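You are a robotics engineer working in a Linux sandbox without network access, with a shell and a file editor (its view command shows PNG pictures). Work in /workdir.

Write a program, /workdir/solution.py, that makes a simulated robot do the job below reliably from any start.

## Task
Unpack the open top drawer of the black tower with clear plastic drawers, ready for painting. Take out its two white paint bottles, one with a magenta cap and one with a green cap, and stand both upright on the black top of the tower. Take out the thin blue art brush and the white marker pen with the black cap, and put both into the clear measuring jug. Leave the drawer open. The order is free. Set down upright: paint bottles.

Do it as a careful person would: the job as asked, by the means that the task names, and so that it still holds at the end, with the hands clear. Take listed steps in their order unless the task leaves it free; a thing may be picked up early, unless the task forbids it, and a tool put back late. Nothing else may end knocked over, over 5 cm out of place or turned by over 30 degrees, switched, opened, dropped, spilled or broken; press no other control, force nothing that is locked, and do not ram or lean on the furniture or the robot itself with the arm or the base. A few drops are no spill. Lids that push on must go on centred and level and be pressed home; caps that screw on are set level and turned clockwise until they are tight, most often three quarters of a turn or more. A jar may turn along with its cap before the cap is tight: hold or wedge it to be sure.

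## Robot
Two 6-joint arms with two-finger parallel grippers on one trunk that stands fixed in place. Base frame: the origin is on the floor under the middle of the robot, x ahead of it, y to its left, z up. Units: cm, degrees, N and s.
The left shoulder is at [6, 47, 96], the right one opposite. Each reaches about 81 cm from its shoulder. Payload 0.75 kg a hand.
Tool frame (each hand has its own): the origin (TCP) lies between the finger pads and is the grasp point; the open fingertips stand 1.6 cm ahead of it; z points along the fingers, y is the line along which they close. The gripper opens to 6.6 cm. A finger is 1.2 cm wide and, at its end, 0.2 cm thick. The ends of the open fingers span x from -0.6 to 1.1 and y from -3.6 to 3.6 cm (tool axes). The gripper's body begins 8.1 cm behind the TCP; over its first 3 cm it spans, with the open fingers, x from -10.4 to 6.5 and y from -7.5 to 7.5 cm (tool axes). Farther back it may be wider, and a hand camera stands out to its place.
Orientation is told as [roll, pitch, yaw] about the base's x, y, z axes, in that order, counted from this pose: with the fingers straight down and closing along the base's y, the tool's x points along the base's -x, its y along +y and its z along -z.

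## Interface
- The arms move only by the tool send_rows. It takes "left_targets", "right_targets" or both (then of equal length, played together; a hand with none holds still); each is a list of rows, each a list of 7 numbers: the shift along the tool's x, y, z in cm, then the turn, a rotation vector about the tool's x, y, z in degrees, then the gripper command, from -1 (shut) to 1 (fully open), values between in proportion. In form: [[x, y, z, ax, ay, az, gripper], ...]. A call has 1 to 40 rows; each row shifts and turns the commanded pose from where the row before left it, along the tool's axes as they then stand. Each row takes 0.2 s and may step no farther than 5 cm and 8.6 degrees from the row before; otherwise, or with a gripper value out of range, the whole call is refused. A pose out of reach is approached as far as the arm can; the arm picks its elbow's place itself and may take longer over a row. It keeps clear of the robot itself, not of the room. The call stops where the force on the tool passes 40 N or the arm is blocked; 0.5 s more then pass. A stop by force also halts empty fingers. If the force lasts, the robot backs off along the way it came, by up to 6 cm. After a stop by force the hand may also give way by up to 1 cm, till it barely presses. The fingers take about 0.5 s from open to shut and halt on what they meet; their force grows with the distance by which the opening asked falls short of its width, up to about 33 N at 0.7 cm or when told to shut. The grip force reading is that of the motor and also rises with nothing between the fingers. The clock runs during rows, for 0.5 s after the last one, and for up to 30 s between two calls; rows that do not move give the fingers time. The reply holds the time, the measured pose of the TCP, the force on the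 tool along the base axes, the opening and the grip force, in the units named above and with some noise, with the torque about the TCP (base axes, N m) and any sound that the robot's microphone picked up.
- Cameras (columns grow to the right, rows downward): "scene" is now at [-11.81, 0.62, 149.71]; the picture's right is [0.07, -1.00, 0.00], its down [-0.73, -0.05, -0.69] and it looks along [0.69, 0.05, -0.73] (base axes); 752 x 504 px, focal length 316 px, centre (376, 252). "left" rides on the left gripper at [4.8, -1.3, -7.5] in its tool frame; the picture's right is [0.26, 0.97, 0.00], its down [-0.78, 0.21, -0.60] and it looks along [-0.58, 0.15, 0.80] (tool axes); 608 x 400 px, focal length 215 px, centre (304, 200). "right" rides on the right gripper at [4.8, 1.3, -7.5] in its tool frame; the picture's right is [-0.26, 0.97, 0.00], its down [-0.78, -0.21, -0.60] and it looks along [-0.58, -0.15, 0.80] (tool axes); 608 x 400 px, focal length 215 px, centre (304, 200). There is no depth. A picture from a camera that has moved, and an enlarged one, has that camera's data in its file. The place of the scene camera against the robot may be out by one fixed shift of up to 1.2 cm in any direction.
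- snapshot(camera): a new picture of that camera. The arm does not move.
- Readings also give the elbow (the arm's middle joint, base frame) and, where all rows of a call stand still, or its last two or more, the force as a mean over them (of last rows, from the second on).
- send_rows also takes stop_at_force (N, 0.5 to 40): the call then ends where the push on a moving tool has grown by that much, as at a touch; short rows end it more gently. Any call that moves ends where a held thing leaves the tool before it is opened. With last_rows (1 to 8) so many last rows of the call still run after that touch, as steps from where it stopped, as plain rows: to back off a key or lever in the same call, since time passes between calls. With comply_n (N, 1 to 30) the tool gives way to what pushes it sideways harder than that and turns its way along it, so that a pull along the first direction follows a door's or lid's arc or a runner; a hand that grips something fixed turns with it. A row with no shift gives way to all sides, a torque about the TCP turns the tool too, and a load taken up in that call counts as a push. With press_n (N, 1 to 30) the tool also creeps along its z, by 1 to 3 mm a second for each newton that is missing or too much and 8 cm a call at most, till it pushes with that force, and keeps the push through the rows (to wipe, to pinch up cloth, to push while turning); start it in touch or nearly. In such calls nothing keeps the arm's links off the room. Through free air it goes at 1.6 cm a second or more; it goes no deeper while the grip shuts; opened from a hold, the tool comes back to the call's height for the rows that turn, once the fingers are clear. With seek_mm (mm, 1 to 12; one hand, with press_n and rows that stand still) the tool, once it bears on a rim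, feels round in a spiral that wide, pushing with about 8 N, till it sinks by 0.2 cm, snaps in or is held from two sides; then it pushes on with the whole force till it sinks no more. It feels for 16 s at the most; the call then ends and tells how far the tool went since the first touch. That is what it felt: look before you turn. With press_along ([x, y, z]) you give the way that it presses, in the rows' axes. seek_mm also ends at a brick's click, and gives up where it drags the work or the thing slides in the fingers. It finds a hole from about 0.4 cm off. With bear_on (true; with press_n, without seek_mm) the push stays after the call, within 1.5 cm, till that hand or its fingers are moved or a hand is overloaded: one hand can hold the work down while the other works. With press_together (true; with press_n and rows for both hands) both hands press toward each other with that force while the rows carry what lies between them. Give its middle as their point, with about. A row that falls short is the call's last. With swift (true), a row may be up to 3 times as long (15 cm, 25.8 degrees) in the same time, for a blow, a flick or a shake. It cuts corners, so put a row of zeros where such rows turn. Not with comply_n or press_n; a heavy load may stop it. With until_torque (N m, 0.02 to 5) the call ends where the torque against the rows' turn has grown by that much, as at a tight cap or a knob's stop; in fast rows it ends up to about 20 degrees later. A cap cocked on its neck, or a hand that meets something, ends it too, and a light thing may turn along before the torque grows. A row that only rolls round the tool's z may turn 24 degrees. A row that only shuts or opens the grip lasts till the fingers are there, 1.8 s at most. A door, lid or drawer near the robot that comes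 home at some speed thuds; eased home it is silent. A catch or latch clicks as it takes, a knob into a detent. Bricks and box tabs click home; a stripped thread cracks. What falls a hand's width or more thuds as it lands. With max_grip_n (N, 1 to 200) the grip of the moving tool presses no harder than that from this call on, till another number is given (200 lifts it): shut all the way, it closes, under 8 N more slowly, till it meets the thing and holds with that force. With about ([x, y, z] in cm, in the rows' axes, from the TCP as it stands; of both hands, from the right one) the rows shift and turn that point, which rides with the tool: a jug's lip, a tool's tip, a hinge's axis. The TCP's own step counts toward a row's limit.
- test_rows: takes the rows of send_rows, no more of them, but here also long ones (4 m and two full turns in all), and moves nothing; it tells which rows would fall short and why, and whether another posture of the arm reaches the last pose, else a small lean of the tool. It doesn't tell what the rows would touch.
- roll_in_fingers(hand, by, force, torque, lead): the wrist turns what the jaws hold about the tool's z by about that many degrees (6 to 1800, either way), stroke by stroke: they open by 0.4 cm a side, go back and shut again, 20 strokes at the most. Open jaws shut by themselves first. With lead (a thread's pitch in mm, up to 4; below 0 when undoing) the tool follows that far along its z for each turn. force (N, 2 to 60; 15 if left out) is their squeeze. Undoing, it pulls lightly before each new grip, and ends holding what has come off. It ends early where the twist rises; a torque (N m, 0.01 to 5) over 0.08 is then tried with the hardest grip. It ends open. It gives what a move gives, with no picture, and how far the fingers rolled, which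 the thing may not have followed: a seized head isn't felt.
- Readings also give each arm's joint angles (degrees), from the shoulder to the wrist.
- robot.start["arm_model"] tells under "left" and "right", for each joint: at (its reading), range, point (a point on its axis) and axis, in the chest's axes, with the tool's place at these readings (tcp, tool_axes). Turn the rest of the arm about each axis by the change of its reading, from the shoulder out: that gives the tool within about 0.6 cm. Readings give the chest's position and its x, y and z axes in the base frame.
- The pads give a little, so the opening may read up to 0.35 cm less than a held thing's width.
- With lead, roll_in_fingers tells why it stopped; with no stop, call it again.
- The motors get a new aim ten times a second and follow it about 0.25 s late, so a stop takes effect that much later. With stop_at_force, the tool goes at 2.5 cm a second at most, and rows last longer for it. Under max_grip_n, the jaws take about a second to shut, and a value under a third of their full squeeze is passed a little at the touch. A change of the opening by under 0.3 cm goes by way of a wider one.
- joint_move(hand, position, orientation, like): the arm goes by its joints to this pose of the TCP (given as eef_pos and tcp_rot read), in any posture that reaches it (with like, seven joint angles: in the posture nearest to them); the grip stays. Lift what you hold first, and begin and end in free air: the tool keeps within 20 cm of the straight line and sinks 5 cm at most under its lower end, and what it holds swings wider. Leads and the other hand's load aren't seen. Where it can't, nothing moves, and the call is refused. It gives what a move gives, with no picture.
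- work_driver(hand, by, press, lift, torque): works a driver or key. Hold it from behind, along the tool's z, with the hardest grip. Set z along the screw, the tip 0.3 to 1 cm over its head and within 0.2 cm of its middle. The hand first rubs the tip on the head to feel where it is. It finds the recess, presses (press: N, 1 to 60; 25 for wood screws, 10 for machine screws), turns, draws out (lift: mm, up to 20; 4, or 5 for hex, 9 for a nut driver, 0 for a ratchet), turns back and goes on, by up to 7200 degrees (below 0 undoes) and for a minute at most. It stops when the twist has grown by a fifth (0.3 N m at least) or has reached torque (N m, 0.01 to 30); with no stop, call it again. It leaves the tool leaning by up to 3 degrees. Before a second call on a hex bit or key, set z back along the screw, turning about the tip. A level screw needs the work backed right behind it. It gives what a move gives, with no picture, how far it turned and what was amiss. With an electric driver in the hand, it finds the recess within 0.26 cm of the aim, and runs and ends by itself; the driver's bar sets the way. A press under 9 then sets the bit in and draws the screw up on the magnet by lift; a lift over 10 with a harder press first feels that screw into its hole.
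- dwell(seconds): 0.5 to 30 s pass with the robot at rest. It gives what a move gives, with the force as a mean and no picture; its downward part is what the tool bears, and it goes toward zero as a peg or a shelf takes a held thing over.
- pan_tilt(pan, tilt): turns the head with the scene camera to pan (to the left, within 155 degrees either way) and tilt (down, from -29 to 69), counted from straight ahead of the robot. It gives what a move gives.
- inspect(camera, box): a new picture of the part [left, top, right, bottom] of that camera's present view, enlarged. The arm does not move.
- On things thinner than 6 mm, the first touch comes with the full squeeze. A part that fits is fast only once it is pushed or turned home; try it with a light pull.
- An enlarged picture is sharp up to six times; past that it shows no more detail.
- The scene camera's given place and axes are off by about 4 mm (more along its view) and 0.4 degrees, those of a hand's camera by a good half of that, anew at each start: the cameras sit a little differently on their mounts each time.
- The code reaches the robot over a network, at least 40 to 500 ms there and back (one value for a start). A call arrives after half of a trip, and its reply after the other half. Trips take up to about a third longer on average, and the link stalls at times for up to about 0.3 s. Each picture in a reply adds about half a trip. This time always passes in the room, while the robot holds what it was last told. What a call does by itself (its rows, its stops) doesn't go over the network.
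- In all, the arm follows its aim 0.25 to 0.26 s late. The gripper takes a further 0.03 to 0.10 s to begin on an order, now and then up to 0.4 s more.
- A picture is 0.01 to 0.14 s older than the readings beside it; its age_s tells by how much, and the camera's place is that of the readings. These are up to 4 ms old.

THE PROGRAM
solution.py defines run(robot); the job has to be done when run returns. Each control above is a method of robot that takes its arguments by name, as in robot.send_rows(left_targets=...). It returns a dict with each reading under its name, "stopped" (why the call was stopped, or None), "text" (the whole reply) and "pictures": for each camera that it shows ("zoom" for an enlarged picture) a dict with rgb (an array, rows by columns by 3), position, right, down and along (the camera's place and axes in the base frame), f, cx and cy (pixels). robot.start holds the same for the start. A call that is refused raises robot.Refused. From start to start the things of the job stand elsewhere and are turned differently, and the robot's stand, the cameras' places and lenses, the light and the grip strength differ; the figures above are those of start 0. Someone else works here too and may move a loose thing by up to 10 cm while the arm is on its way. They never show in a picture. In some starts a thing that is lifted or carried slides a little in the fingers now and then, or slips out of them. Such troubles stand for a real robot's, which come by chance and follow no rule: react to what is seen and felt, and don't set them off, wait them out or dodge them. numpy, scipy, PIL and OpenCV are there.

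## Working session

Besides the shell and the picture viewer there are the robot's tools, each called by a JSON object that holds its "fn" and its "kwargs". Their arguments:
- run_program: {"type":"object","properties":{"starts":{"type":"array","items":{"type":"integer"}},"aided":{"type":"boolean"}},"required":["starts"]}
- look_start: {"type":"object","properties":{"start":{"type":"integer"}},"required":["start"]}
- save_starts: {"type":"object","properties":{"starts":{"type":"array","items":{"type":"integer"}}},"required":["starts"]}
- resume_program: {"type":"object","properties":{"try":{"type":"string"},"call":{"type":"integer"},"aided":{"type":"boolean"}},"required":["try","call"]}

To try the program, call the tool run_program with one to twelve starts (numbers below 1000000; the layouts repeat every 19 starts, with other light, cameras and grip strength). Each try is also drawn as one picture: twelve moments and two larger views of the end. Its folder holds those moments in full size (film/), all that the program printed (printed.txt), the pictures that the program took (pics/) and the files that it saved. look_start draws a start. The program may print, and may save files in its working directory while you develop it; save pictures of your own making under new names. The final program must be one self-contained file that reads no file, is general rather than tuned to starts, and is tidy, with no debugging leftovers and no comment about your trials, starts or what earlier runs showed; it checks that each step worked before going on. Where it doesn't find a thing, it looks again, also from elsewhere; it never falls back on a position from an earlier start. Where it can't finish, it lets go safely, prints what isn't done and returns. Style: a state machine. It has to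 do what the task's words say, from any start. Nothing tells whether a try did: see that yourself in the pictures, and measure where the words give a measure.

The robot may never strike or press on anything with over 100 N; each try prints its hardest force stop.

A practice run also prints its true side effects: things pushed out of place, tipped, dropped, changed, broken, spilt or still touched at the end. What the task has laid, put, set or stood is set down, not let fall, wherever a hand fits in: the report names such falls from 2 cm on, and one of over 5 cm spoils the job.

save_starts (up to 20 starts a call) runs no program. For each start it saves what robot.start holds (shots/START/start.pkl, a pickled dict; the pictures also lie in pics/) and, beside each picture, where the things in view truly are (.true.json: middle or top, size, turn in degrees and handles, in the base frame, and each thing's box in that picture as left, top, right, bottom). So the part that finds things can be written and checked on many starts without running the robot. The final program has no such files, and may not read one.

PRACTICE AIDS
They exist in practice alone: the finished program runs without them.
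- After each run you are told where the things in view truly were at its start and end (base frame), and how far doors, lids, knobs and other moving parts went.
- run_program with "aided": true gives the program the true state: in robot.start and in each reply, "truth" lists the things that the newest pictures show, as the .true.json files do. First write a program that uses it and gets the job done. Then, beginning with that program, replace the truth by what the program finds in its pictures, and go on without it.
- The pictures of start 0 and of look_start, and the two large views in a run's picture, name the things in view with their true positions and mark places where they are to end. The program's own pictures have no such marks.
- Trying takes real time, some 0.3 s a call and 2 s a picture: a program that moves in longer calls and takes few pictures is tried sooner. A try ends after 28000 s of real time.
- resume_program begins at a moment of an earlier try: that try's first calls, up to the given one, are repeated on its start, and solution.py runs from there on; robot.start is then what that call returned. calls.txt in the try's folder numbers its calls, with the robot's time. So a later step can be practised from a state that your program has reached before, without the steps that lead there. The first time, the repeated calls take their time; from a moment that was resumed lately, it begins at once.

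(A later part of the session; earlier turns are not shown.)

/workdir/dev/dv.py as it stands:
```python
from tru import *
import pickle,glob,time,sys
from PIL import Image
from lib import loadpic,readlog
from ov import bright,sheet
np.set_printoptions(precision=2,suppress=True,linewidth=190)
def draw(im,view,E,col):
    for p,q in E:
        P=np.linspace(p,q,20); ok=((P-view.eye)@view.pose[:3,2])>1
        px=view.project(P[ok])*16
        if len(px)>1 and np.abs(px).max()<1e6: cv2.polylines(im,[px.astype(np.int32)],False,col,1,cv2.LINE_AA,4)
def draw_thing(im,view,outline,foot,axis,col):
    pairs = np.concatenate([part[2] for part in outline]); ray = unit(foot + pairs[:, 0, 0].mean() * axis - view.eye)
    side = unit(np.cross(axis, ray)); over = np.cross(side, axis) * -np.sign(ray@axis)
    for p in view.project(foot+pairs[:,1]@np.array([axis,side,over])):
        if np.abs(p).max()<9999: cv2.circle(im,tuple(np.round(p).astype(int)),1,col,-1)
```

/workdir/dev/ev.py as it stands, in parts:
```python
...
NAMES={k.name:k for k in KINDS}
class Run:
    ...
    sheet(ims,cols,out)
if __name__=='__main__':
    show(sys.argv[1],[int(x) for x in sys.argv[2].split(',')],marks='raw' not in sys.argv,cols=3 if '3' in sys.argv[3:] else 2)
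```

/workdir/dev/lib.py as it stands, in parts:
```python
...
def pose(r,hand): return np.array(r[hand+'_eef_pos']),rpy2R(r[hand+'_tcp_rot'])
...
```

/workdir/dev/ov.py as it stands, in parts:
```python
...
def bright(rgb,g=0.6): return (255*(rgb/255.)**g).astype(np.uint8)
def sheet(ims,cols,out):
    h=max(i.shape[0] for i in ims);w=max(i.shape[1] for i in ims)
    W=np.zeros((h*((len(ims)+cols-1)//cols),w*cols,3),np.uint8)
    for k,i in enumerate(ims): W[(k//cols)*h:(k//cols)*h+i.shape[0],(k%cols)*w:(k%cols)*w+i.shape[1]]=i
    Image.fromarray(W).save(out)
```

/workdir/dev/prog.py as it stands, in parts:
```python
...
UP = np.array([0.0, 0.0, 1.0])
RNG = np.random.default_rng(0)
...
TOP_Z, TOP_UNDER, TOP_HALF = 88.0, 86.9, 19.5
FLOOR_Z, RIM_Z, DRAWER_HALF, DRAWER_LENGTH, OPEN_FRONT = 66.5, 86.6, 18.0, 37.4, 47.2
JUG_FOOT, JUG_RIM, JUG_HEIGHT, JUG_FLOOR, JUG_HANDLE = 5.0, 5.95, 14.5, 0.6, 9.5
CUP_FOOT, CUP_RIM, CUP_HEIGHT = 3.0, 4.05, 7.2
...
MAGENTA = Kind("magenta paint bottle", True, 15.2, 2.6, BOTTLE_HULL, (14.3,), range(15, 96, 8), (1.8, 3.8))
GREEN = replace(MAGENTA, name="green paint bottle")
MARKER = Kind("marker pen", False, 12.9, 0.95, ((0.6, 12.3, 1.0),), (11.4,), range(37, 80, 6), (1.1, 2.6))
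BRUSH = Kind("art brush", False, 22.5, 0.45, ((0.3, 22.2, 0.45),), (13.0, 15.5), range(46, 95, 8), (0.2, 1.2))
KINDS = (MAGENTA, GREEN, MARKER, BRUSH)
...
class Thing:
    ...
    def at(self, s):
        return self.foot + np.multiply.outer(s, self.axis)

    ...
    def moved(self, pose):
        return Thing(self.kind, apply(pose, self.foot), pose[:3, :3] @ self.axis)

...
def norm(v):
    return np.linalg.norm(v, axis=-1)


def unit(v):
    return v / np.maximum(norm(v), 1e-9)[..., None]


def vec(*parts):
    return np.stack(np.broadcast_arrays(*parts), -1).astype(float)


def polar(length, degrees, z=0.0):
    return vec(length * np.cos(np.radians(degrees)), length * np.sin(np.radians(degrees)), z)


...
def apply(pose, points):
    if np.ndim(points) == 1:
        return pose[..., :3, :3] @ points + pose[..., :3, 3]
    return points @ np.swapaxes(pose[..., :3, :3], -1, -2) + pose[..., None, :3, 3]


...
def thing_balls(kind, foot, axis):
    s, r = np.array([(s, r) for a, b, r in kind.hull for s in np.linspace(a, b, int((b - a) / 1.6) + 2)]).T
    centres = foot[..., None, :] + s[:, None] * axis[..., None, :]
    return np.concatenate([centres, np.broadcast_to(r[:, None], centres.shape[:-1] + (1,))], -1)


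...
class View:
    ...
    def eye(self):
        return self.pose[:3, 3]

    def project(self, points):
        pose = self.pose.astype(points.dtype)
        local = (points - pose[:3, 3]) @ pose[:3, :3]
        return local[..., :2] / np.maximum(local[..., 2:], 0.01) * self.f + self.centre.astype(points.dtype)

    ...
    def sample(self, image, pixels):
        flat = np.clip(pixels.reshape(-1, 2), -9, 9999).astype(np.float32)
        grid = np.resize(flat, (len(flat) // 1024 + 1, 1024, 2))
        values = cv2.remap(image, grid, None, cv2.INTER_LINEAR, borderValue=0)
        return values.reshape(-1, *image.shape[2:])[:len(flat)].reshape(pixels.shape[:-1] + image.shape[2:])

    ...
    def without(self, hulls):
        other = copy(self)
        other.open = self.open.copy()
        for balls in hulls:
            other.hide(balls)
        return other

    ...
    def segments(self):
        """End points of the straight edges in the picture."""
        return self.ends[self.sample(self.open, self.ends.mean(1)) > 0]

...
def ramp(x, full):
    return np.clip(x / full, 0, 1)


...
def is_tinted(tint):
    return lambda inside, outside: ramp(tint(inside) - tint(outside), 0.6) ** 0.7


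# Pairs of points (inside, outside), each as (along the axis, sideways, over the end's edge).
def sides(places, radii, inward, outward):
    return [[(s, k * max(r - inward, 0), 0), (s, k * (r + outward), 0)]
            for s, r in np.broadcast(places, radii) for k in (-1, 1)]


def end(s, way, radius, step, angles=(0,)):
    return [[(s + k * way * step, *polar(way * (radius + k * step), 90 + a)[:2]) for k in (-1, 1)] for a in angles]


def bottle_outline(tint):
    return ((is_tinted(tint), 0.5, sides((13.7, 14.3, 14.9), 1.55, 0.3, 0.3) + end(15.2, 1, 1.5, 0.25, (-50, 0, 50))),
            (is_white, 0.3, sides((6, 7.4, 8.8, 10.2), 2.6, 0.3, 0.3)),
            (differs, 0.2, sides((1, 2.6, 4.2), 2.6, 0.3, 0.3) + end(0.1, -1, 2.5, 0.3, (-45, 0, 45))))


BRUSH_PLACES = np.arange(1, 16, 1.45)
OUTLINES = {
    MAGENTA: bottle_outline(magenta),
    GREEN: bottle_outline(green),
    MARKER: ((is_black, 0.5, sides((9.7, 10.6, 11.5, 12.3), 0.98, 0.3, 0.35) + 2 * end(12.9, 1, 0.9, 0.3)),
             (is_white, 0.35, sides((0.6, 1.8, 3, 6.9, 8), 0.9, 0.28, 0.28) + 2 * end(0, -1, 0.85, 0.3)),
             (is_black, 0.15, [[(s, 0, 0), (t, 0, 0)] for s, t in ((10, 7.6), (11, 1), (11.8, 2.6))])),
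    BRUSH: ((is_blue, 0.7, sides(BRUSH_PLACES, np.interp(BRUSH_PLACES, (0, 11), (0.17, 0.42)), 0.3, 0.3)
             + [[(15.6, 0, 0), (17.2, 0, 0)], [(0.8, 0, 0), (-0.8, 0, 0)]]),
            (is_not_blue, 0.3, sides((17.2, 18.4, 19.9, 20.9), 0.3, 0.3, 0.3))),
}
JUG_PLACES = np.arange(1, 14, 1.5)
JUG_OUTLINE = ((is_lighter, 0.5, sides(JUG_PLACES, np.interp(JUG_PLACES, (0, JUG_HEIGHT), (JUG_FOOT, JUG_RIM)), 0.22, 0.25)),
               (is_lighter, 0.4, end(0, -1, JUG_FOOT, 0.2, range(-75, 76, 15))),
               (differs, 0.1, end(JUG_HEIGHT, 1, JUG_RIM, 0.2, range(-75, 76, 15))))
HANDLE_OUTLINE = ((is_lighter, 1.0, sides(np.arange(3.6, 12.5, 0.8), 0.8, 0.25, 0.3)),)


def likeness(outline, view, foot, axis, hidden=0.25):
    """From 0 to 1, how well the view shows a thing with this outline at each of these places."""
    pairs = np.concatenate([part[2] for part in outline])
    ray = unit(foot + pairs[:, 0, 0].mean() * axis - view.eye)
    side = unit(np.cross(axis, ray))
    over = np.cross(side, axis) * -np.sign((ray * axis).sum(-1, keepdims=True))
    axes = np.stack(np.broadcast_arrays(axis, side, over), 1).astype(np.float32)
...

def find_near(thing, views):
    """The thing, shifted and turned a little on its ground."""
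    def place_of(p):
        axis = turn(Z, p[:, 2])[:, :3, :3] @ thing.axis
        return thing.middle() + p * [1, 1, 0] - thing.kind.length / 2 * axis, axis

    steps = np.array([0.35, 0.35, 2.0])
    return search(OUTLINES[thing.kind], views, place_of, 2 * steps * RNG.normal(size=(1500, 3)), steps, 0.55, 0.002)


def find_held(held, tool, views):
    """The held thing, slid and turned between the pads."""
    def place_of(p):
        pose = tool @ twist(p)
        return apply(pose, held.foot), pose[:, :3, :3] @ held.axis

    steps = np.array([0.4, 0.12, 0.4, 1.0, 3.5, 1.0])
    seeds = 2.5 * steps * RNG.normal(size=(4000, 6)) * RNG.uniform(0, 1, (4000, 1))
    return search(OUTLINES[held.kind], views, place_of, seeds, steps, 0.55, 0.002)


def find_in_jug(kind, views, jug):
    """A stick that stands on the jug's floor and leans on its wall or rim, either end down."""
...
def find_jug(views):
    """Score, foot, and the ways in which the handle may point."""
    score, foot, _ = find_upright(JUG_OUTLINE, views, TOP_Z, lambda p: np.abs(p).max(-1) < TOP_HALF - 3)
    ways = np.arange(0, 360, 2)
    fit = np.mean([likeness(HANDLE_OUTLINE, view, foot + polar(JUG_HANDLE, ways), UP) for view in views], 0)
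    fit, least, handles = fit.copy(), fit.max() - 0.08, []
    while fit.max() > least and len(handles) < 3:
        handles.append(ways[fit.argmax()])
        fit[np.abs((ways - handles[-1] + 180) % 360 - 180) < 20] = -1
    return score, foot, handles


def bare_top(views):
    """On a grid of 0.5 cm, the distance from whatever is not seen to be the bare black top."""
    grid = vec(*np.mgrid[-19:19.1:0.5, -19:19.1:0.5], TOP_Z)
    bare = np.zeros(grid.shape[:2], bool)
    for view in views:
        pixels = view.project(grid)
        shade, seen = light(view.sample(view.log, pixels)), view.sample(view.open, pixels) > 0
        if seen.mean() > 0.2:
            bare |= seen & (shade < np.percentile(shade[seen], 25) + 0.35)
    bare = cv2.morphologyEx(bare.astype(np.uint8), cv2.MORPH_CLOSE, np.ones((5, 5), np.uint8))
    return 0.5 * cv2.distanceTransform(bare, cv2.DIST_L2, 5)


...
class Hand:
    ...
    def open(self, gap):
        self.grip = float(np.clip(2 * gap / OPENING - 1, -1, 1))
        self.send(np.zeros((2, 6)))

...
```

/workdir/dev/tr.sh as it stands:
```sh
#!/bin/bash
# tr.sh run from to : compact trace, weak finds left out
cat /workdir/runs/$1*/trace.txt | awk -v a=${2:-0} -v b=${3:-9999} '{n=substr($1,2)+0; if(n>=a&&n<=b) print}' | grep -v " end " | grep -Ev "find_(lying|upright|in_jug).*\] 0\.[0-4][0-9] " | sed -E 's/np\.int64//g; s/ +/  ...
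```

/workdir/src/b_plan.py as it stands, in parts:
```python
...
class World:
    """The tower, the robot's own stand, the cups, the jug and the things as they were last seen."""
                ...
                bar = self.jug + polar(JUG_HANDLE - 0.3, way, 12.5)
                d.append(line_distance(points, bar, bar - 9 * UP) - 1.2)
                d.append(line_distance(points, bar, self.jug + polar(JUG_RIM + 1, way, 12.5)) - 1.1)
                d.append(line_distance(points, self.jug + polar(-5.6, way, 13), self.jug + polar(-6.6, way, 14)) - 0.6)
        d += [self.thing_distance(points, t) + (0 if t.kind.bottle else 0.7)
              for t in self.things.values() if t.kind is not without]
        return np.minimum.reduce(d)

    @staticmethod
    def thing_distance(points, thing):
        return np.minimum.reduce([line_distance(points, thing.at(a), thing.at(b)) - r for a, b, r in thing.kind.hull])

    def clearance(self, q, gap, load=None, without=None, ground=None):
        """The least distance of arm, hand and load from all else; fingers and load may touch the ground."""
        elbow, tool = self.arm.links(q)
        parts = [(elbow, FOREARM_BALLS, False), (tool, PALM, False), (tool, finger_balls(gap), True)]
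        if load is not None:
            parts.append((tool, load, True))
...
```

View /workdir/v/a.png

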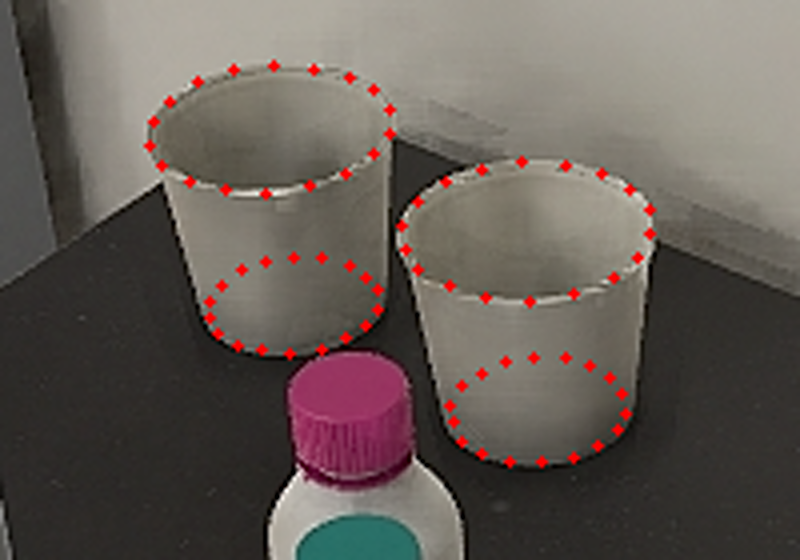

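```bash
cd /workdir; cat > dev/ed.py <<'EOF'
def sub(f,a,b,n=1):
    s=open('/workdir/src/'+f).read(); assert a in s,(f,a); open('/workdir/src/'+f,'w').write(s.replace(a,b) if n==0 else s.replace(a,b,n))
def between(f,a,b,new):
    s=open('/workdir/src/'+f).read(); i=s.index(a); j=s.index(b,i) if b else len(s); open('/workdir/src/'+f,'w').write(s[:i]+new+s[j:])
EOF
cd dev; python3 - <<'EOF'
from ed import *
between('d_find.py','# Pairs of points','def find_near','''# Pairs of points (inside, outside), each as (along the axis, sideways, over the end's edge).
# They come two by two, on the left and on the right of the thing.
def sides(places, radii, step):
    return [[(s, k * max(r - step, 0), 0), (s, k * (r + step), 0)] for s, r in np.broadcast(places, radii) for k in (-1, 1)]


def end(s, way, radius, step, angles=(0,)):
    return [[(s + k * way * step, *polar(way * (radius + k * step), 90 + side * a)[:2]) for k in (-1, 1)]
            for a in angles for side in (-1, 1)]


def lengthwise(*places):
    return [[(inside, 0, 0), (outside, 0, 0)] for inside, outside in places]


def bottle_outline(tint):
    return ((is_tinted(tint), 0.55, sides((13.7, 14.3, 14.9), 1.55, 0.3) + end(15.2, 1, 1.5, 0.25, (15, 50))),
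            (is_white, 0.25, sides((6, 7.4, 8.8, 10.2), 2.6, 0.3)),
            (differs, 0.2, sides((1, 2.6, 4.2), 2.6, 0.3) + end(0.1, -1, 2.5, 0.3, (15, 45))))


def vessel_outline(foot, rim, height):
    places = np.linspace(1, height - 1.5, 9)
    return ((is_lighter, 0.5, sides(places, np.interp(places, (0, height), (foot, rim)), 0.24)),
            (is_lighter, 0.4, end(0, -1, foot, 0.2, range(7, 76, 13))),
            (differs, 0.1, end(height, 1, rim, 0.2, range(7, 76, 13))))


BRUSH_PLACES = np.arange(1, 16, 1.45)
OUTLINES = {
    MAGENTA: bottle_outline(magenta),
    GREEN: bottle_outline(green),
    MARKER: ((is_black, 0.5, sides((9.7, 10.6, 11.5, 12.3), 1.0, 0.33) + end(12.9, 1, 0.9, 0.3)),
             (is_white, 0.35, sides((0.6, 1.8, 3, 6.9, 8), 0.9, 0.28) + end(0, -1, 0.85, 0.3)),
             (is_black, 0.15, lengthwise((9.8, 8), (11.8, 2.6), (11, 1), (10.4, 7.2)))),
    BRUSH: ((is_blue, 0.7, sides(BRUSH_PLACES, np.interp(BRUSH_PLACES, (0, 11), (0.17, 0.42)), 0.3)
             + lengthwise((15.6, 17.2), (0.8, -0.8))),
            (is_not_blue, 0.3, sides((17.2, 18.4, 19.9, 20.9), 0.3, 0.3))),
}
JUG_OUTLINE, CUP_OUTLINE = vessel_outline(JUG_FOOT, JUG_RIM, JUG_HEIGHT), vessel_outline(CUP_FOOT, CUP_RIM, CUP_HEIGHT)
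HANDLE_OUTLINE = ((is_lighter, 1.0, sides(np.arange(3.6, 12.5, 0.8), 0.8, 0.28)),)
BOTH = 0.6


def likeness(outline, view, foot, axis, hidden=0.25):
    """From 0 to 1, how well the view shows a thing with this outline at each of these places."""
    pairs = np.concatenate([part[2] for part in outline])
    ray = unit(foot + pairs[:, 0, 0].mean() * axis - view.eye)
    side = unit(np.cross(axis, ray))
    over = np.cross(side, axis) * -np.sign((ray * axis).sum(-1, keepdims=True))
    axes = np.stack(np.broadcast_arrays(axis, side, over), 1).astype(np.float32)
    pixels = view.project(foot[:, None].astype(np.float32) + pairs.reshape(-1, 3).astype(np.float32) @ axes)
    colours = view.sample(view.log, pixels).reshape(len(foot), -1, 2, 3)
    seen = view.sample(view.open, pixels).reshape(len(foot), -1, 2).all(-1) & (colours[..., 0] > 2.48).all(-1)
    score, first = 1.0, 0
    for look, weight, part in outline:
        some, first = slice(first, first + len(part)), first + len(part)
        fit = np.where(seen[:, some], look(colours[:, some, 0], colours[:, some, 1]), hidden)
        both = np.minimum(fit[:, ::2], fit[:, 1::2])
        score = score * (BOTH * both.mean(1) + (1 - BOTH) * fit.mean(1) + 0.01) ** weight
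    return score


def search(outline, views, place_of, seeds, steps, hidden=0.25, penalty=lambda p: 0):
    """The best (score, foot, axis) near the seeds, which place_of turns into feet and axes."""
    def score_of(p):
        scores = np.array([likeness(outline, view, *place_of(p), hidden) for view in views])
        return 0.6 * scores.max(0) + 0.4 * scores.mean(0) - penalty(p)

    if not len(seeds):
        return 0.0, None, None
    points, scores = seeds, np.concatenate([score_of(p) for p in np.array_split(seeds, len(seeds) // 4000 + 1)])
    for k in range(7):
        best = np.argsort(-scores)[:max(40 >> k, 5)]
        trials = points[RNG.choice(best, 400)] + RNG.normal(size=(400, len(steps))) * steps * 0.72 ** k
        points, scores = np.vstack([points[best], trials]), np.r_[scores[best], score_of(trials)]
    near = (scores >= scores.max() - 0.015) & (np.abs(points - points[scores.argmax()]) < 3 * steps).all(1)
    foot, axis = place_of(points[near].mean(0)[None])
    return scores.max(), foot[0], np.broadcast_to(axis, (1, 3))[0]


def search_near(outline, views, place_of, steps, spread):
    seeds = spread * steps * RNG.normal(size=(4000, len(steps))) * RNG.uniform(0, 1, (4000, 1))
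    return search(outline, views, place_of, seeds, steps, 0.55, lambda p: 0.002 * ((p / steps) ** 2).sum(1))


def find_upright(outline, views, ground, outside):
    """outside tells how far a place lies beyond where the thing can stand."""
    grid = vec(*np.mgrid[-20:50:0.4, -20:20:0.4]).reshape(-1, 2)
    return search(outline, views, lambda p: (vec(*p.T, ground), UP), grid[outside(grid) < 0], np.array([0.3, 0.3]),
                  penalty=lambda p: ramp(outside(p), 2))


def find_lying(kind, views, ground, outside):
    """Seeds are laid along each straight edge in the pictures."""
    height, seeds = ground + kind.rest, [np.zeros((0, 3))]
    for view in views:
        rays = view.rays(view.segments()) @ view.pose[:3, :3].T
        rays = rays[((height - view.eye[2]) * rays[..., 2] > 0).all(1)]
        ends = view.eye[:2] + rays[..., :2] * (height - view.eye[2]) / rays[..., 2:]
        for a, b in ends[outside(ends.mean(1)) < 0]:
            yaw, side, s = (x.ravel() for x in np.meshgrid(
                np.degrees(np.arctan2(*(b - a)[::-1])) + [0, 180], [-1, 0, 1], np.arange(-0.4, 0.41, 0.08)))
            middle = np.r_[(a + b) / 2, 0] + polar(s * kind.length, yaw) + polar(side * kind.rest, yaw + 90)
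            seeds.append(vec(middle[:, 0], middle[:, 1], yaw))
    seeds = np.concatenate(seeds)

    def place_of(p):
        return vec(p[:, 0], p[:, 1], height) - polar(kind.length / 2, p[:, 2]), polar(1, p[:, 2])

    def penalty(p):
        half = polar(kind.length / 2 if ground == FLOOR_Z else 1, p[:, 2])[:, :2]
        return ramp(np.maximum(outside(p[:, :2] + half), outside(p[:, :2] - half)) - 0.5, 2)

    return search(OUTLINES[kind], views, place_of, seeds[penalty(seeds) < 0.5], np.array([0.35, 0.35, 2.5]), penalty=penalty)


''')
sub('d_find.py','''    steps = np.array([0.35, 0.35, 2.0])
    return search(OUTLINES[thing.kind], views, place_of, 2 * steps * RNG.normal(size=(1500, 3)), steps, 0.55, 0.002)''','''    return search_near(OUTLINES[thing.kind], views, place_of, np.array([0.35, 0.35, 2.0]), 3)''')
sub('d_find.py','''    steps = np.array([0.4, 0.12, 0.4, 1.0, 3.5, 1.0])
    seeds = 2.5 * steps * RNG.normal(size=(4000, 6)) * RNG.uniform(0, 1, (4000, 1))
    return search(OUTLINES[held.kind], views, place_of, seeds, steps, 0.55, 0.002)''','''    return search_near(OUTLINES[held.kind], views, place_of, np.array([0.4, 0.12, 0.4, 1.0, 3.5, 1.0]), 2.5)''')
sub('d_find.py',"lambda p: np.abs(p).max(-1) < TOP_HALF - 3)","lambda p: np.abs(p).max(-1) - TOP_HALF + 3)")
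sub('d_find.py','def bare_top','''def find_cups(views, jug):
    cups = []
    while len(cups) < 4:
        def outside(p):
            return np.max([np.abs(p).max(-1) - TOP_HALF + 1] + [7.5 - norm(p - foot[:2]) for foot in cups + [jug]], 0)

        score, foot, _ = find_upright(CUP_OUTLINE, views, TOP_Z, outside)
        if score < 0.5:
            break
        cups.append(foot)
    return cups


def bare_top''')
sub('b_plan.py','''    @staticmethod
    def thing_distance''','''    def hulls(self, without, vessels):
        """Balls round the other bottles, which hide what lies behind them, and round the jug and the cups."""
        hulls = [thing_balls(t.kind, t.foot, t.axis) for t in self.things.values() if t.kind.bottle and t.kind is not without]
        sizes = [(cup, CUP_FOOT, CUP_RIM, CUP_HEIGHT) for cup in self.cups] + [(self.jug, JUG_FOOT, JUG_RIM, JUG_HEIGHT)]
        ways = np.arange(0, 360, 30)
        return hulls + [np.c_[foot + np.vstack([polar(low, ways), polar(high, ways, height)]), np.full(24, 0.3)]
                        for foot, low, high, height in sizes if vessels and foot is not None]

    @staticmethod
    def thing_distance''')
EOF
python3 build.py
cat >> ev.py <<'EOF'
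def truth_at(R,call):
    "things (any pose), jug, cups as last seen up to this call"
    T={};jug=None;cups=[]
    for n,_,_,r in R.log:
        if n>call: break
        L=r.get('truth') or []; C={}
        for t in L:
            if 'centre' in t: C.setdefault(t['name'],[]).append((apply(R.B,np.array(t['centre'],float)),t))
        for name,l in C.items():
            c,t=l[0]; d=R.B[:3,:3]@polar(1,t['yaw'])
            if 'paint bottle' in name:
                k=MAGENTA if 'magenta' in name else GREEN; lids=[x for x,_ in C.get('lid',[]) if abs(norm(x-c)-6.9)<.4]
                a=UP if t['tilt']<2 or not lids else unit(lids[0]-c); T[k]=Thing(k,c-7.4*a,a); T[k].sure=t['tilt']<2 or bool(lids); T[k].n=n
            elif name=='marker pen':
                cap=C.get('marker cap'); a=unit(cap[0][0]-c) if cap else np.cross(UP,d); T[MARKER]=Thing(MARKER,c-5.95*a,a); T[MARKER].sure=bool(cap) or abs(t['tilt']-90)<3; T[MARKER].n=n
            elif 'brush' in name: T[BRUSH]=Thing(BRUSH,c-11.25*d,d); T[BRUSH].sure=t['tilt']<4; T[BRUSH].n=n
            elif 'jug' in name: jug=(np.r_[(c-1.5*d)[:2],88.],np.degrees(np.arctan2(d[1],d[0]))%360)
            elif 'cup' in name and len(l)>=len(cups): cups=[np.r_[x[:2],88.] for x,_ in l]
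    return T,jug,cups
def runs(*pats): return [Run(p.split('/')[-2]) for pat in pats for p in sorted(glob.glob(f'/workdir/runs/{pat}*/events.pkl'))]
EOF
python3 - <<'EOF'
s=open('/workdir/dev/ev.py').read(); i=s.index("if __name__"); j=s.index('def truth_at'); open('/workdir/dev/ev.py','w').write(s[:i]+s[j:]+s[i:j])
EOF
cat > t_sur.py <<'EOF'
"""score true and false hypotheses on recorded surveys"""
import os; os.environ['OMP_NUM_THREADS']='1'
from ev import *
import prog
from multiprocessing import Pool
cv2.setNumThreads(1)
def one(a):
    run,call,ids,opts=a
    for k,v in opts.items(): setattr(prog,k,v)
    R=Run(run); vs=[R.view(i) for i in ids]; T,jug,cups=truth_at(R,call); w=World(None,47.2); w.things=T; w.jug=jug[0]; w.cups=cups or [vec(-8.7,1.06,88),vec(-8.7,-10,88)]; out=[]
    for k in KINDS:
        plain=[v.without(w.hulls(k,False)) for v in vs]; top=[v.without(w.hulls(k,True)) for v in vs]
        F={'lyF':find_lying(k,plain,FLOOR_Z,w.in_drawer),'lyT':find_lying(k,top,TOP_Z,w.on_top)}
        if k.bottle: F.update(upF=find_upright(OUTLINES[k],plain,FLOOR_Z,w.in_drawer),upT=find_upright(OUTLINES[k],plain,TOP_Z,w.on_top))
        else: F.update(jug=find_in_jug(k,plain,w.jug))
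        t=T[k]; m=t.middle(); where=('up' if t.axis[2]>.7 else 'ly')+('T' if m[2]>86 else 'F')
        if not k.bottle and m[2]>90: where='jug'
        for n,(s,f,ax) in F.items():
            e=99 if f is None else norm(Thing(k,f,ax).middle()-m)
            out.append((k.name[:3] if not k.bottle else 'bot',n,n==where,s,e,run[:3]+run[9:],ids[0],where))
    s,f,h=find_jug(vs); out.append(('jug','',True,s,norm(f-jug[0]),run[:3]+run[9:],ids[0],''))
    return out
if __name__=='__main__':
    jobs=[]; opts=dict((a.split('=')[0],eval(a.split('=')[1])) for a in sys.argv[1:] if '=' in a)
    for R in runs(*[a for a in sys.argv[1:] if '=' not in a]):
        seen=set(); last=None
        for e in R.ev:
            if e[1]=='find' and e[2]=='find_lying' and tuple(e[4]) not in seen:
                seen.add(tuple(e[4])); T=truth_at(R,e[0])[0]; key=tuple(np.round([t.middle() for t in T.values()]).ravel()//3)
                if key!=last: jobs.append((R.run,e[0],e[4],opts))
                last=key
    res=sum(Pool(2).map(one,jobs,1),[]); print(len(jobs),'surveys')
    for key in sorted({r[:3] for r in res}):
        L=sorted([r for r in res if r[:3]==key],key=lambda r:r[3] if key[2] else -r[3])
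        print(*key,len(L),'median %.2f'%np.median([r[3] for r in L]),*(['err %.2f %.2f'%tuple(np.percentile([r[4] for r in L],[50,100]))] if key[2] else []),'|',' '.join('%.2f(%s:%d%s)'%(r[3],r[5],r[6],' e%.1f'%r[4] if key[2] else ' '+r[7]) for r in L[:4]))
EOF
time python3 t_sur.py 008 009 BOTH=0;  python3 t_sur.py 008 009 BOTH=0.7
```

```text
1387 linesTraceback (most recent call last):
  File "/workdir/dev/t_sur.py", line 29, in <module>
    seen.add(tuple(e[4])); T=truth_at(R,e[0])[0]; key=tuple(np.round([t.middle() for t in T.values()]).ravel()//3)
                             ~~~~~~~~^^^^^^^^
  File "/workdir/dev/ev.py", line 46, in truth_at
    c,t=l[0]; d=R.B[:3,:3]@polar(1,t['yaw'])
                                   ~^^^^^^^
KeyError: 'yaw'

real	0m1.766s
user	0m1.367s
sys	0m0.199s
Traceback (most recent call last):
  File "/workdir/dev/t_sur.py", line 29, in <module>
    seen.add(tuple(e[4])); T=truth_at(R,e[0])[0]; key=tuple(np.round([t.middle() for t in T.values()]).ravel()//3)
                             ~~~~~~~~^^^^^^^^
  File "/workdir/dev/ev.py", line 46, in truth_at
    c,t=l[0]; d=R.B[:3,:3]@polar(1,t['yaw'])
                                   ~^^^^^^^
KeyError: 'yaw'
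```

```bash
cd /workdir/dev; sed -i "s/polar(1,t\['yaw'\])/polar(1,t.get('yaw',0))/" ev.py; time python3 t_sur.py 008 009 BOTH=0;  python3 t_sur.py 008 009 BOTH=0.7
```

```text
27 surveys
art jug False 22 median 0.13 | 0.36(0091:46 lyF) 0.36(0091:28 lyF) 0.35(0091:15 lyF) 0.33(0091:8 lyF)
art jug True 5 median 0.63 err 1.85 4.81 | 0.60(0093:42 e1.8) 0.62(0094:48 e4.4) 0.63(0091:53 e4.8) 0.64(0092:58 e0.9)
art lyF False 5 median 0.25 | 0.32(0091:53 jug) 0.25(0094:48 jug) 0.25(0080:38 jug) 0.20(0092:58 jug)
art lyF True 22 median 0.96 err 0.47 0.80 | 0.74(0091:28 e0.3) 0.86(0091:39 e0.3) 0.87(0091:8 e0.3) 0.88(0091:15 e0.6)
art lyT False 27 median 0.36 | 0.39(0091:39 lyF) 0.37(0080:12 lyF) 0.37(0080:31 lyF) 0.36(0080:28 lyF)
bot lyF False 54 median 0.32 | 0.70(0091:8 upF) 0.67(0091:1 upF) 0.67(0093:1 upF) 0.62(0094:1 upF)
bot lyT False 54 median 0.60 | 0.79(0092:58 upT) 0.78(0094:16 upT) 0.78(0080:21 upT) 0.77(0080:38 upT)
bot upF False 37 median 0.30 | 0.39(0080:28 upT) 0.39(0080:31 upT) 0.38(0080:38 upT) 0.37(0093:10 upT)
bot upF True 17 median 0.87 err 0.14 0.26 | 0.65(0080:1 e0.1) 0.68(0094:1 e0.1) 0.71(0092:8 e0.1) 0.81(0092:1 e0.2)
bot upT False 17 median 0.33 | 0.37(0093:42 upF) 0.36(0080:12 upF) 0.35(0093:35 upF) 0.35(0093:10 upF)
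bot upT True 37 median 0.91 err 0.18 24.59 | 0.32(0091:53 e24.3) 0.33(0091:39 e23.4) 0.35(0091:28 e23.4) 0.35(0091:46 e24.6)
jug  True 27 median 0.90 err 0.15 0.31 | 0.57(0091:28 e0.1) 0.59(0091:39 e0.1) 0.66(0091:53 e0.3) 0.69(0091:1 e0.2)
mar jug False 16 median 0.38 | 0.42(0093:10 lyF) 0.41(0092:1 lyF) 0.40(0093:1 lyF) 0.40(0092:8 lyF)
mar jug True 11 median 0.69 err 0.35 0.79 | 0.44(0092:58 e0.3) 0.57(0091:46 e0.5) 0.59(0092:41 e0.3) 0.65(0091:53 e0.8)
mar lyF False 11 median 0.40 | 0.51(0092:41 jug) 0.51(0092:58 jug) 0.46(0091:46 jug) 0.41(0091:53 jug)
mar lyF True 16 median 0.89 err 0.19 0.62 | 0.71(0094:1 e0.1) 0.72(0091:28 e0.2) 0.76(0094:16 e0.2) 0.80(0094:23 e0.2)
mar lyT False 27 median 0.48 | 0.72(0091:39 lyF) 0.63(0092:28 lyF) 0.61(0092:1 lyF) 0.59(0092:8 lyF)
27 surveys
art jug False 22 median 0.11 | 0.35(0091:28 lyF) 0.33(0091:46 lyF) 0.33(0091:15 lyF) 0.32(0091:8 lyF)
art jug True 5 median 0.58 err 1.82 4.47 | 0.51(0092:58 e1.1) 0.56(0093:42 e1.8) 0.58(0091:53 e0.7) 0.58(0094:48 e4.5)
art lyF False 5 median 0.22 | 0.32(0091:53 jug) 0.22(0080:38 jug) 0.22(0094:48 jug) 0.19(0092:58 jug)
art lyF True 22 median 0.95 err 0.45 0.76 | 0.71(0091:28 e0.6) 0.83(0091:8 e0.3) 0.84(0091:39 e0.3) 0.85(0091:15 e0.6)
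art lyT False 27 median 0.36 | 0.38(0091:39 lyF) 0.37(0080:12 lyF) 0.37(0080:31 lyF) 0.36(0091:1 lyF)
bot lyF False 54 median 0.27 | 0.63(0091:8 upF) 0.62(0093:1 upF) 0.60(0091:1 upF) 0.57(0092:1 upF)
bot lyT False 54 median 0.50 | 0.73(0080:38 upT) 0.73(0080:31 upT) 0.72(0080:28 upT) 0.72(0092:58 upT)
bot upF False 37 median 0.26 | 0.35(0080:12 upT) 0.35(0093:10 upT) 0.33(0093:42 upT) 0.31(0093:35 upT)
bot upF True 17 median 0.79 err 0.15 0.34 | 0.50(0080:1 e0.1) 0.56(0092:8 e0.2) 0.58(0094:1 e0.1) 0.71(0092:1 e0.1)
bot upT False 17 median 0.27 | 0.30(0094:16 upF) 0.30(0080:12 upF) 0.30(0093:35 upF) 0.30(0093:42 upF)
bot upT True 37 median 0.89 err 0.18 24.31 | 0.28(0091:53 e23.8) 0.28(0091:39 e23.4) 0.30(0091:28 e23.4) 0.31(0091:46 e24.3)
jug  True 27 median 0.85 err 0.15 0.38 | 0.53(0091:28 e0.1) 0.54(0091:39 e0.4) 0.61(0091:53 e0.3) 0.66(0091:15 e0.3)
mar jug False 16 median 0.25 | 0.32(0091:28 lyF) 0.32(0091:39 lyF) 0.29(0093:10 lyF) 0.29(0080:12 lyF)
mar jug True 11 median 0.64 err 0.45 0.82 | 0.36(0092:58 e0.7) 0.51(0091:46 e0.5) 0.57(0091:53 e0.8) 0.57(0092:41 e0.3)
mar lyF False 11 median 0.28 | 0.39(0092:58 jug) 0.37(0092:41 jug) 0.29(0091:46 jug) 0.28(0080:31 jug)
mar lyF True 16 median 0.83 err 0.19 0.64 | 0.62(0091:28 e0.1) 0.64(0094:1 e0.2) 0.72(0094:16 e0.2) 0.72(0091:15 e0.3)
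mar lyT False 27 median 0.36 | 0.69(0091:39 lyF) 0.47(0092:28 lyF) 0.45(0091:1 lyF) 0.41(0092:58 jug)
real	1m7.559s
user	2m3.883s
sys	0m1.946s
```

```bash
cd /workdir/dev; cat > t_near.py <<'EOF'
import os; os.environ['OMP_NUM_THREADS']='1'
from ev import *
import prog
from multiprocessing import Pool
cv2.setNumThreads(1)
def one(a):
    run,e,st,opts,other=a
    for k,v in opts.items(): setattr(prog,k,v)
    R=Run(run); call,_,name,nm,ids,r=e[:6]; k=NAMES[nm]; vs=[R.view(i) for i in ids]; T=truth_at(R,call)[0][k]; tag=f'{run[:3]}{run[9:]}:{ids[0]}'
    if name=='find_near':
        t=Thing(k,*st[4][nm]); s,f,ax=find_near(t,vs); o=Run(other[0]).view(other[1]); o.pose=vs[0].pose; fs=find_near(t,[o])[0]; p=t
    else:
        tool=[x for x in R.ev if x[1]=='state' and x[0]>=call and x[2]=='check_load'][0][8]; h=Thing(k,*st[7]); s,f,ax=find_held(h,tool,vs); fs=0; p=h.moved(tool)
    g=Thing(k,f,ax); ends=np.array([0,k.length]) if T.sure else np.array([k.length/2])
    return (name,nm[:3] if not k.bottle else 'bot',s,fs,norm(g.at(ends)-T.at(ends)).max(),norm(p.at(ends)-T.at(ends)).max(),tag,(g.at(ends)-T.at(ends)))
if __name__=='__main__':
    jobs=[]; opts=dict((a.split('=')[0],eval(a.split('=')[1])) for a in sys.argv[1:] if '=' in a); RS=runs(*[a for a in sys.argv[1:] if '=' not in a])
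    near=[(R.run,e[4][0],e[3]) for R in RS for e in R.ev if e[1]=='find' and e[2]=='find_near']
    for R in RS:
        for e in R.ev:
            if e[1]=='state': st=e
            if e[1]=='find' and e[2] in('find_near','find_held'):
                c=[x for x in near if x[2]!=e[3]]; jobs.append((R.run,e,st,opts,c[RNG.integers(len(c))]))
    res=Pool(2).map(one,jobs,1); pickle.dump(res,open('/tmp/near.pkl','wb'))
    for key in sorted({r[:2] for r in res}):
        L=[r for r in res if r[:2]==key]; A=np.array([r[2:6] for r in L])
        print(*key,len(L),'true',np.percentile(A[:,0],[0,10,50]),'false',np.percentile(A[:,1],[50,90,100]),'err',np.percentile(A[:,2],[50,90]),'prior',np.percentile(A[:,3],[50,90]))
        print('     worst',' '.join('%s %.1f/%.1f(%.2f)'%(r[6],r[4],r[5],r[2]) for r in sorted(L,key=lambda r:-r[4])[:6]))
EOF
python3 t_near.py 008 009 BOTH=0;  python3 t_near.py 008 009 BOTH=0.7
```

```text
find_held art 10 true [0.64 0.66 0.76] false [0. 0. 0.] err [0.61 1.08] prior [0.69 0.99]
     worst 0092:56 1.2/0.1(0.73) 0091:51 1.1/1.0(0.66) 0091:49 0.9/0.7(0.84) 0093:38 0.8/1.1(0.64) 0092:54 0.7/0.7(0.76) 0080:36 0.5/0.6(0.79)
find_held bot 25 true [0.66 0.67 0.74] false [0. 0. 0.] err [0.55 1.33] prior [0.6  1.31]
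     worst 0093:8 1.8/1.6(0.68) 0093:6 1.7/1.3(0.67) 0080:10 1.4/1.4(0.78) 0080:8 1.3/1.3(0.77) 0091:13 1.0/0.7(0.74) 0092:26 0.9/0.8(0.74)
find_held mar 17 true [0.61 0.65 0.72] false [0. 0. 0.] err [1.17 5.16] prior [1.05 2.7 ]
     worst 0092:39 5.3/5.6(0.73) 0092:37 5.3/4.6(0.80) 0092:35 5.1/1.3(0.72) 0094:39 1.4/1.4(0.72) 0092:33 1.3/0.6(0.68) 0092:31 1.3/1.2(0.75)
find_near art 6 true [0.21 0.51 0.93] false [0.23 0.4  0.47] err [0.66 2.13] prior [0.44 3.17]
     worst 0080:30 3.4/5.9(0.21) 0093:37 0.9/0.3(0.97) 0094:43 0.8/0.3(0.82) 0080:33 0.6/0.5(0.99) 0091:48 0.5/0.5(1.01) 0092:53 0.4/0.4(0.89)
find_near bot 23 true [0.23 0.54 0.62] false [0.06 0.21 0.29] err [ 0.57 10.81] prior [ 0.18 12.44]
     worst 0091:27 20.4/17.5(0.23) 0091:17 13.5/15.5(0.62) 0091:20 13.2/16.0(0.50) 0093:15 1.1/0.2(0.58) 0093:21 0.9/0.2(0.58) 0093:12 0.9/0.1(0.55)
find_near mar 7 true [0.68 0.73 0.93] false [0.29 0.33 0.33] err [0.67 1.13] prior [0.27 0.65]
     worst 0091:41 1.7/1.2(0.83) 0092:30 0.8/0.2(0.96) 0093:30 0.7/0.3(0.95) 0094:25 0.7/0.3(0.76) 0094:36 0.6/0.3(0.68) 0080:23 0.6/0.2(0.96)
find_held art 10 true [0.64 0.65 0.73] false [0. 0. 0.] err [0.59 1.12] prior [0.69 0.99]
     worst 0093:38 1.1/1.1(0.64) 0092:56 1.1/0.1(0.70) 0091:51 1.1/1.0(0.65) 0091:49 1.0/0.7(0.83) 0092:54 0.6/0.7(0.75) 0080:34 0.5/0.6(0.71)
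find_held bot 25 true [0.64 0.64 0.71] false [0. 0. 0.] err [0.53 1.33] prior [0.6  1.31]
     worst 0093:8 1.8/1.6(0.66) 0093:6 1.7/1.3(0.66) 0080:10 1.4/1.4(0.76) 0080:8 1.3/1.3(0.75) 0091:13 1.0/0.7(0.71) 0091:4 0.9/0.8(0.71)
find_held mar 17 true [0.53 0.54 0.66] false [0. 0. 0.] err [1.07 3.16] prior [1.05 2.7 ]
     worst 0092:37 5.3/4.6(0.74) 0092:39 5.1/5.6(0.70) 0092:33 1.8/0.6(0.62) 0092:31 1.2/1.2(0.66) 0092:35 1.2/1.3(0.54) 0094:37 1.2/0.9(0.80)
find_near art 6 true [0.18 0.49 0.92] false [0.16 0.35 0.43] err [0.66 2.24] prior [0.44 3.17]
     worst 0080:30 3.6/5.9(0.18) 0093:37 0.9/0.3(0.96) 0094:43 0.8/0.3(0.79) 0080:33 0.5/0.5(0.98) 0091:48 0.5/0.5(1.01) 0092:53 0.4/0.4(0.88)
find_near bot 23 true [0.07 0.47 0.59] false [0.05 0.07 0.3 ] err [ 0.57 10.8 ] prior [ 0.18 12.44]
     worst 0091:27 19.2/17.5(0.07) 0091:17 13.5/15.5(0.46) 0091:20 13.2/16.0(0.31) 0093:15 1.0/0.2(0.54) 0093:21 1.0/0.2(0.52) 0093:12 0.9/0.1(0.49)
find_near mar 7 true [0.61 0.65 0.9 ] false [0.2  0.26 0.29] err [0.64 1.14] prior [0.27 0.65]
     worst 0091:41 1.7/1.2(0.81) 0092:30 0.8/0.2(0.92) 0093:30 0.7/0.3(0.93) 0094:25 0.6/0.3(0.67) 0080:23 0.6/0.2(0.93) 0094:36 0.6/0.3(0.61)
```

```bash
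cd /workdir/dev; ./tr.sh 009_start2 119 145 | grep -v "find_upright\|find_jug\|calib" | head -30; python3 - <<'EOF'
from ev import *
R=Run('009_start2'); ims=[]
for n in (33,34,35,36):
    v=R.view(n); im=bright(v.rgb,.8); T=truth_at(R,v.call+(n%2))[0][MARKER]
    e=[e for e in R.ev if e[1]=='find' and e[2]=='find_held' and n in e[4]][0]
    draw_thing(im,v,OUTLINES[MARKER],e[5][1],e[5][2],(255,255,0)); draw(im,v,[(T.foot,T.at(12.9))],(255,0,0))
    p=np.clip(v.project(T.middle()).astype(int),(150,120),np.array(im.shape[1::-1])-(150,120)); ims.append(cv2.resize(im[p[1]-120:p[1]+120,p[0]-150:p[0]+150],None,fx=2,fy=2,interpolation=cv2.INTER_CUBIC))
sheet(ims,2,'../v/a.png')
EOF
```

```text
[119] == carry marker pen
[119] best_put [-0.02 0.25 -25.5 -0.33 0.09 1.07] cost 3.5
[121] == check_load marker pen
[123] find_held marker [31, 32] 0.75 [23.72 -0. 98.63] [0.1 -0.67 -0.73]
[123] == carry marker pen
[123] best_put [-0. -0.2 20.43 -0.39 -0.08 1.03] cost 4.1
[125] == check_load marker pen
[127] find_held marker [33, 34] 0.67 [9.73 6.18 106.92] [0.15 0.03 -0.99]
[127] == carry marker pen
[127] best_put [-0.06 -0.04 21.53 -0.33 -0.11 1.3] cost 3.8
[128] == check_load marker pen
[130] find_held marker [35, 36] 0.74 [10.24 7.36 106.62] [-0.07 -0.02 -1.]
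[130] == carry marker pen
[130] best_put [-0.69 0.04 17.19 0.03 -0.05 1.81] cost 6.0
[131] == check_load marker pen
[133] find_held marker [37, 38] 0.80 [11.32 7.75 107.33] [-0.08 -0. -1.]
[133] == carry marker pen
[133] best_put [-0.68 0.24 -17.13 0.12 -0.02 2.59] cost 7.9
[135] == check_load marker pen
[137] find_held marker [39, 40] 0.74 [12.06 8.97 108.93] [-0.08 -0.05 -1.]
[137] == set_down marker pen
[144] == survey marker pen
```

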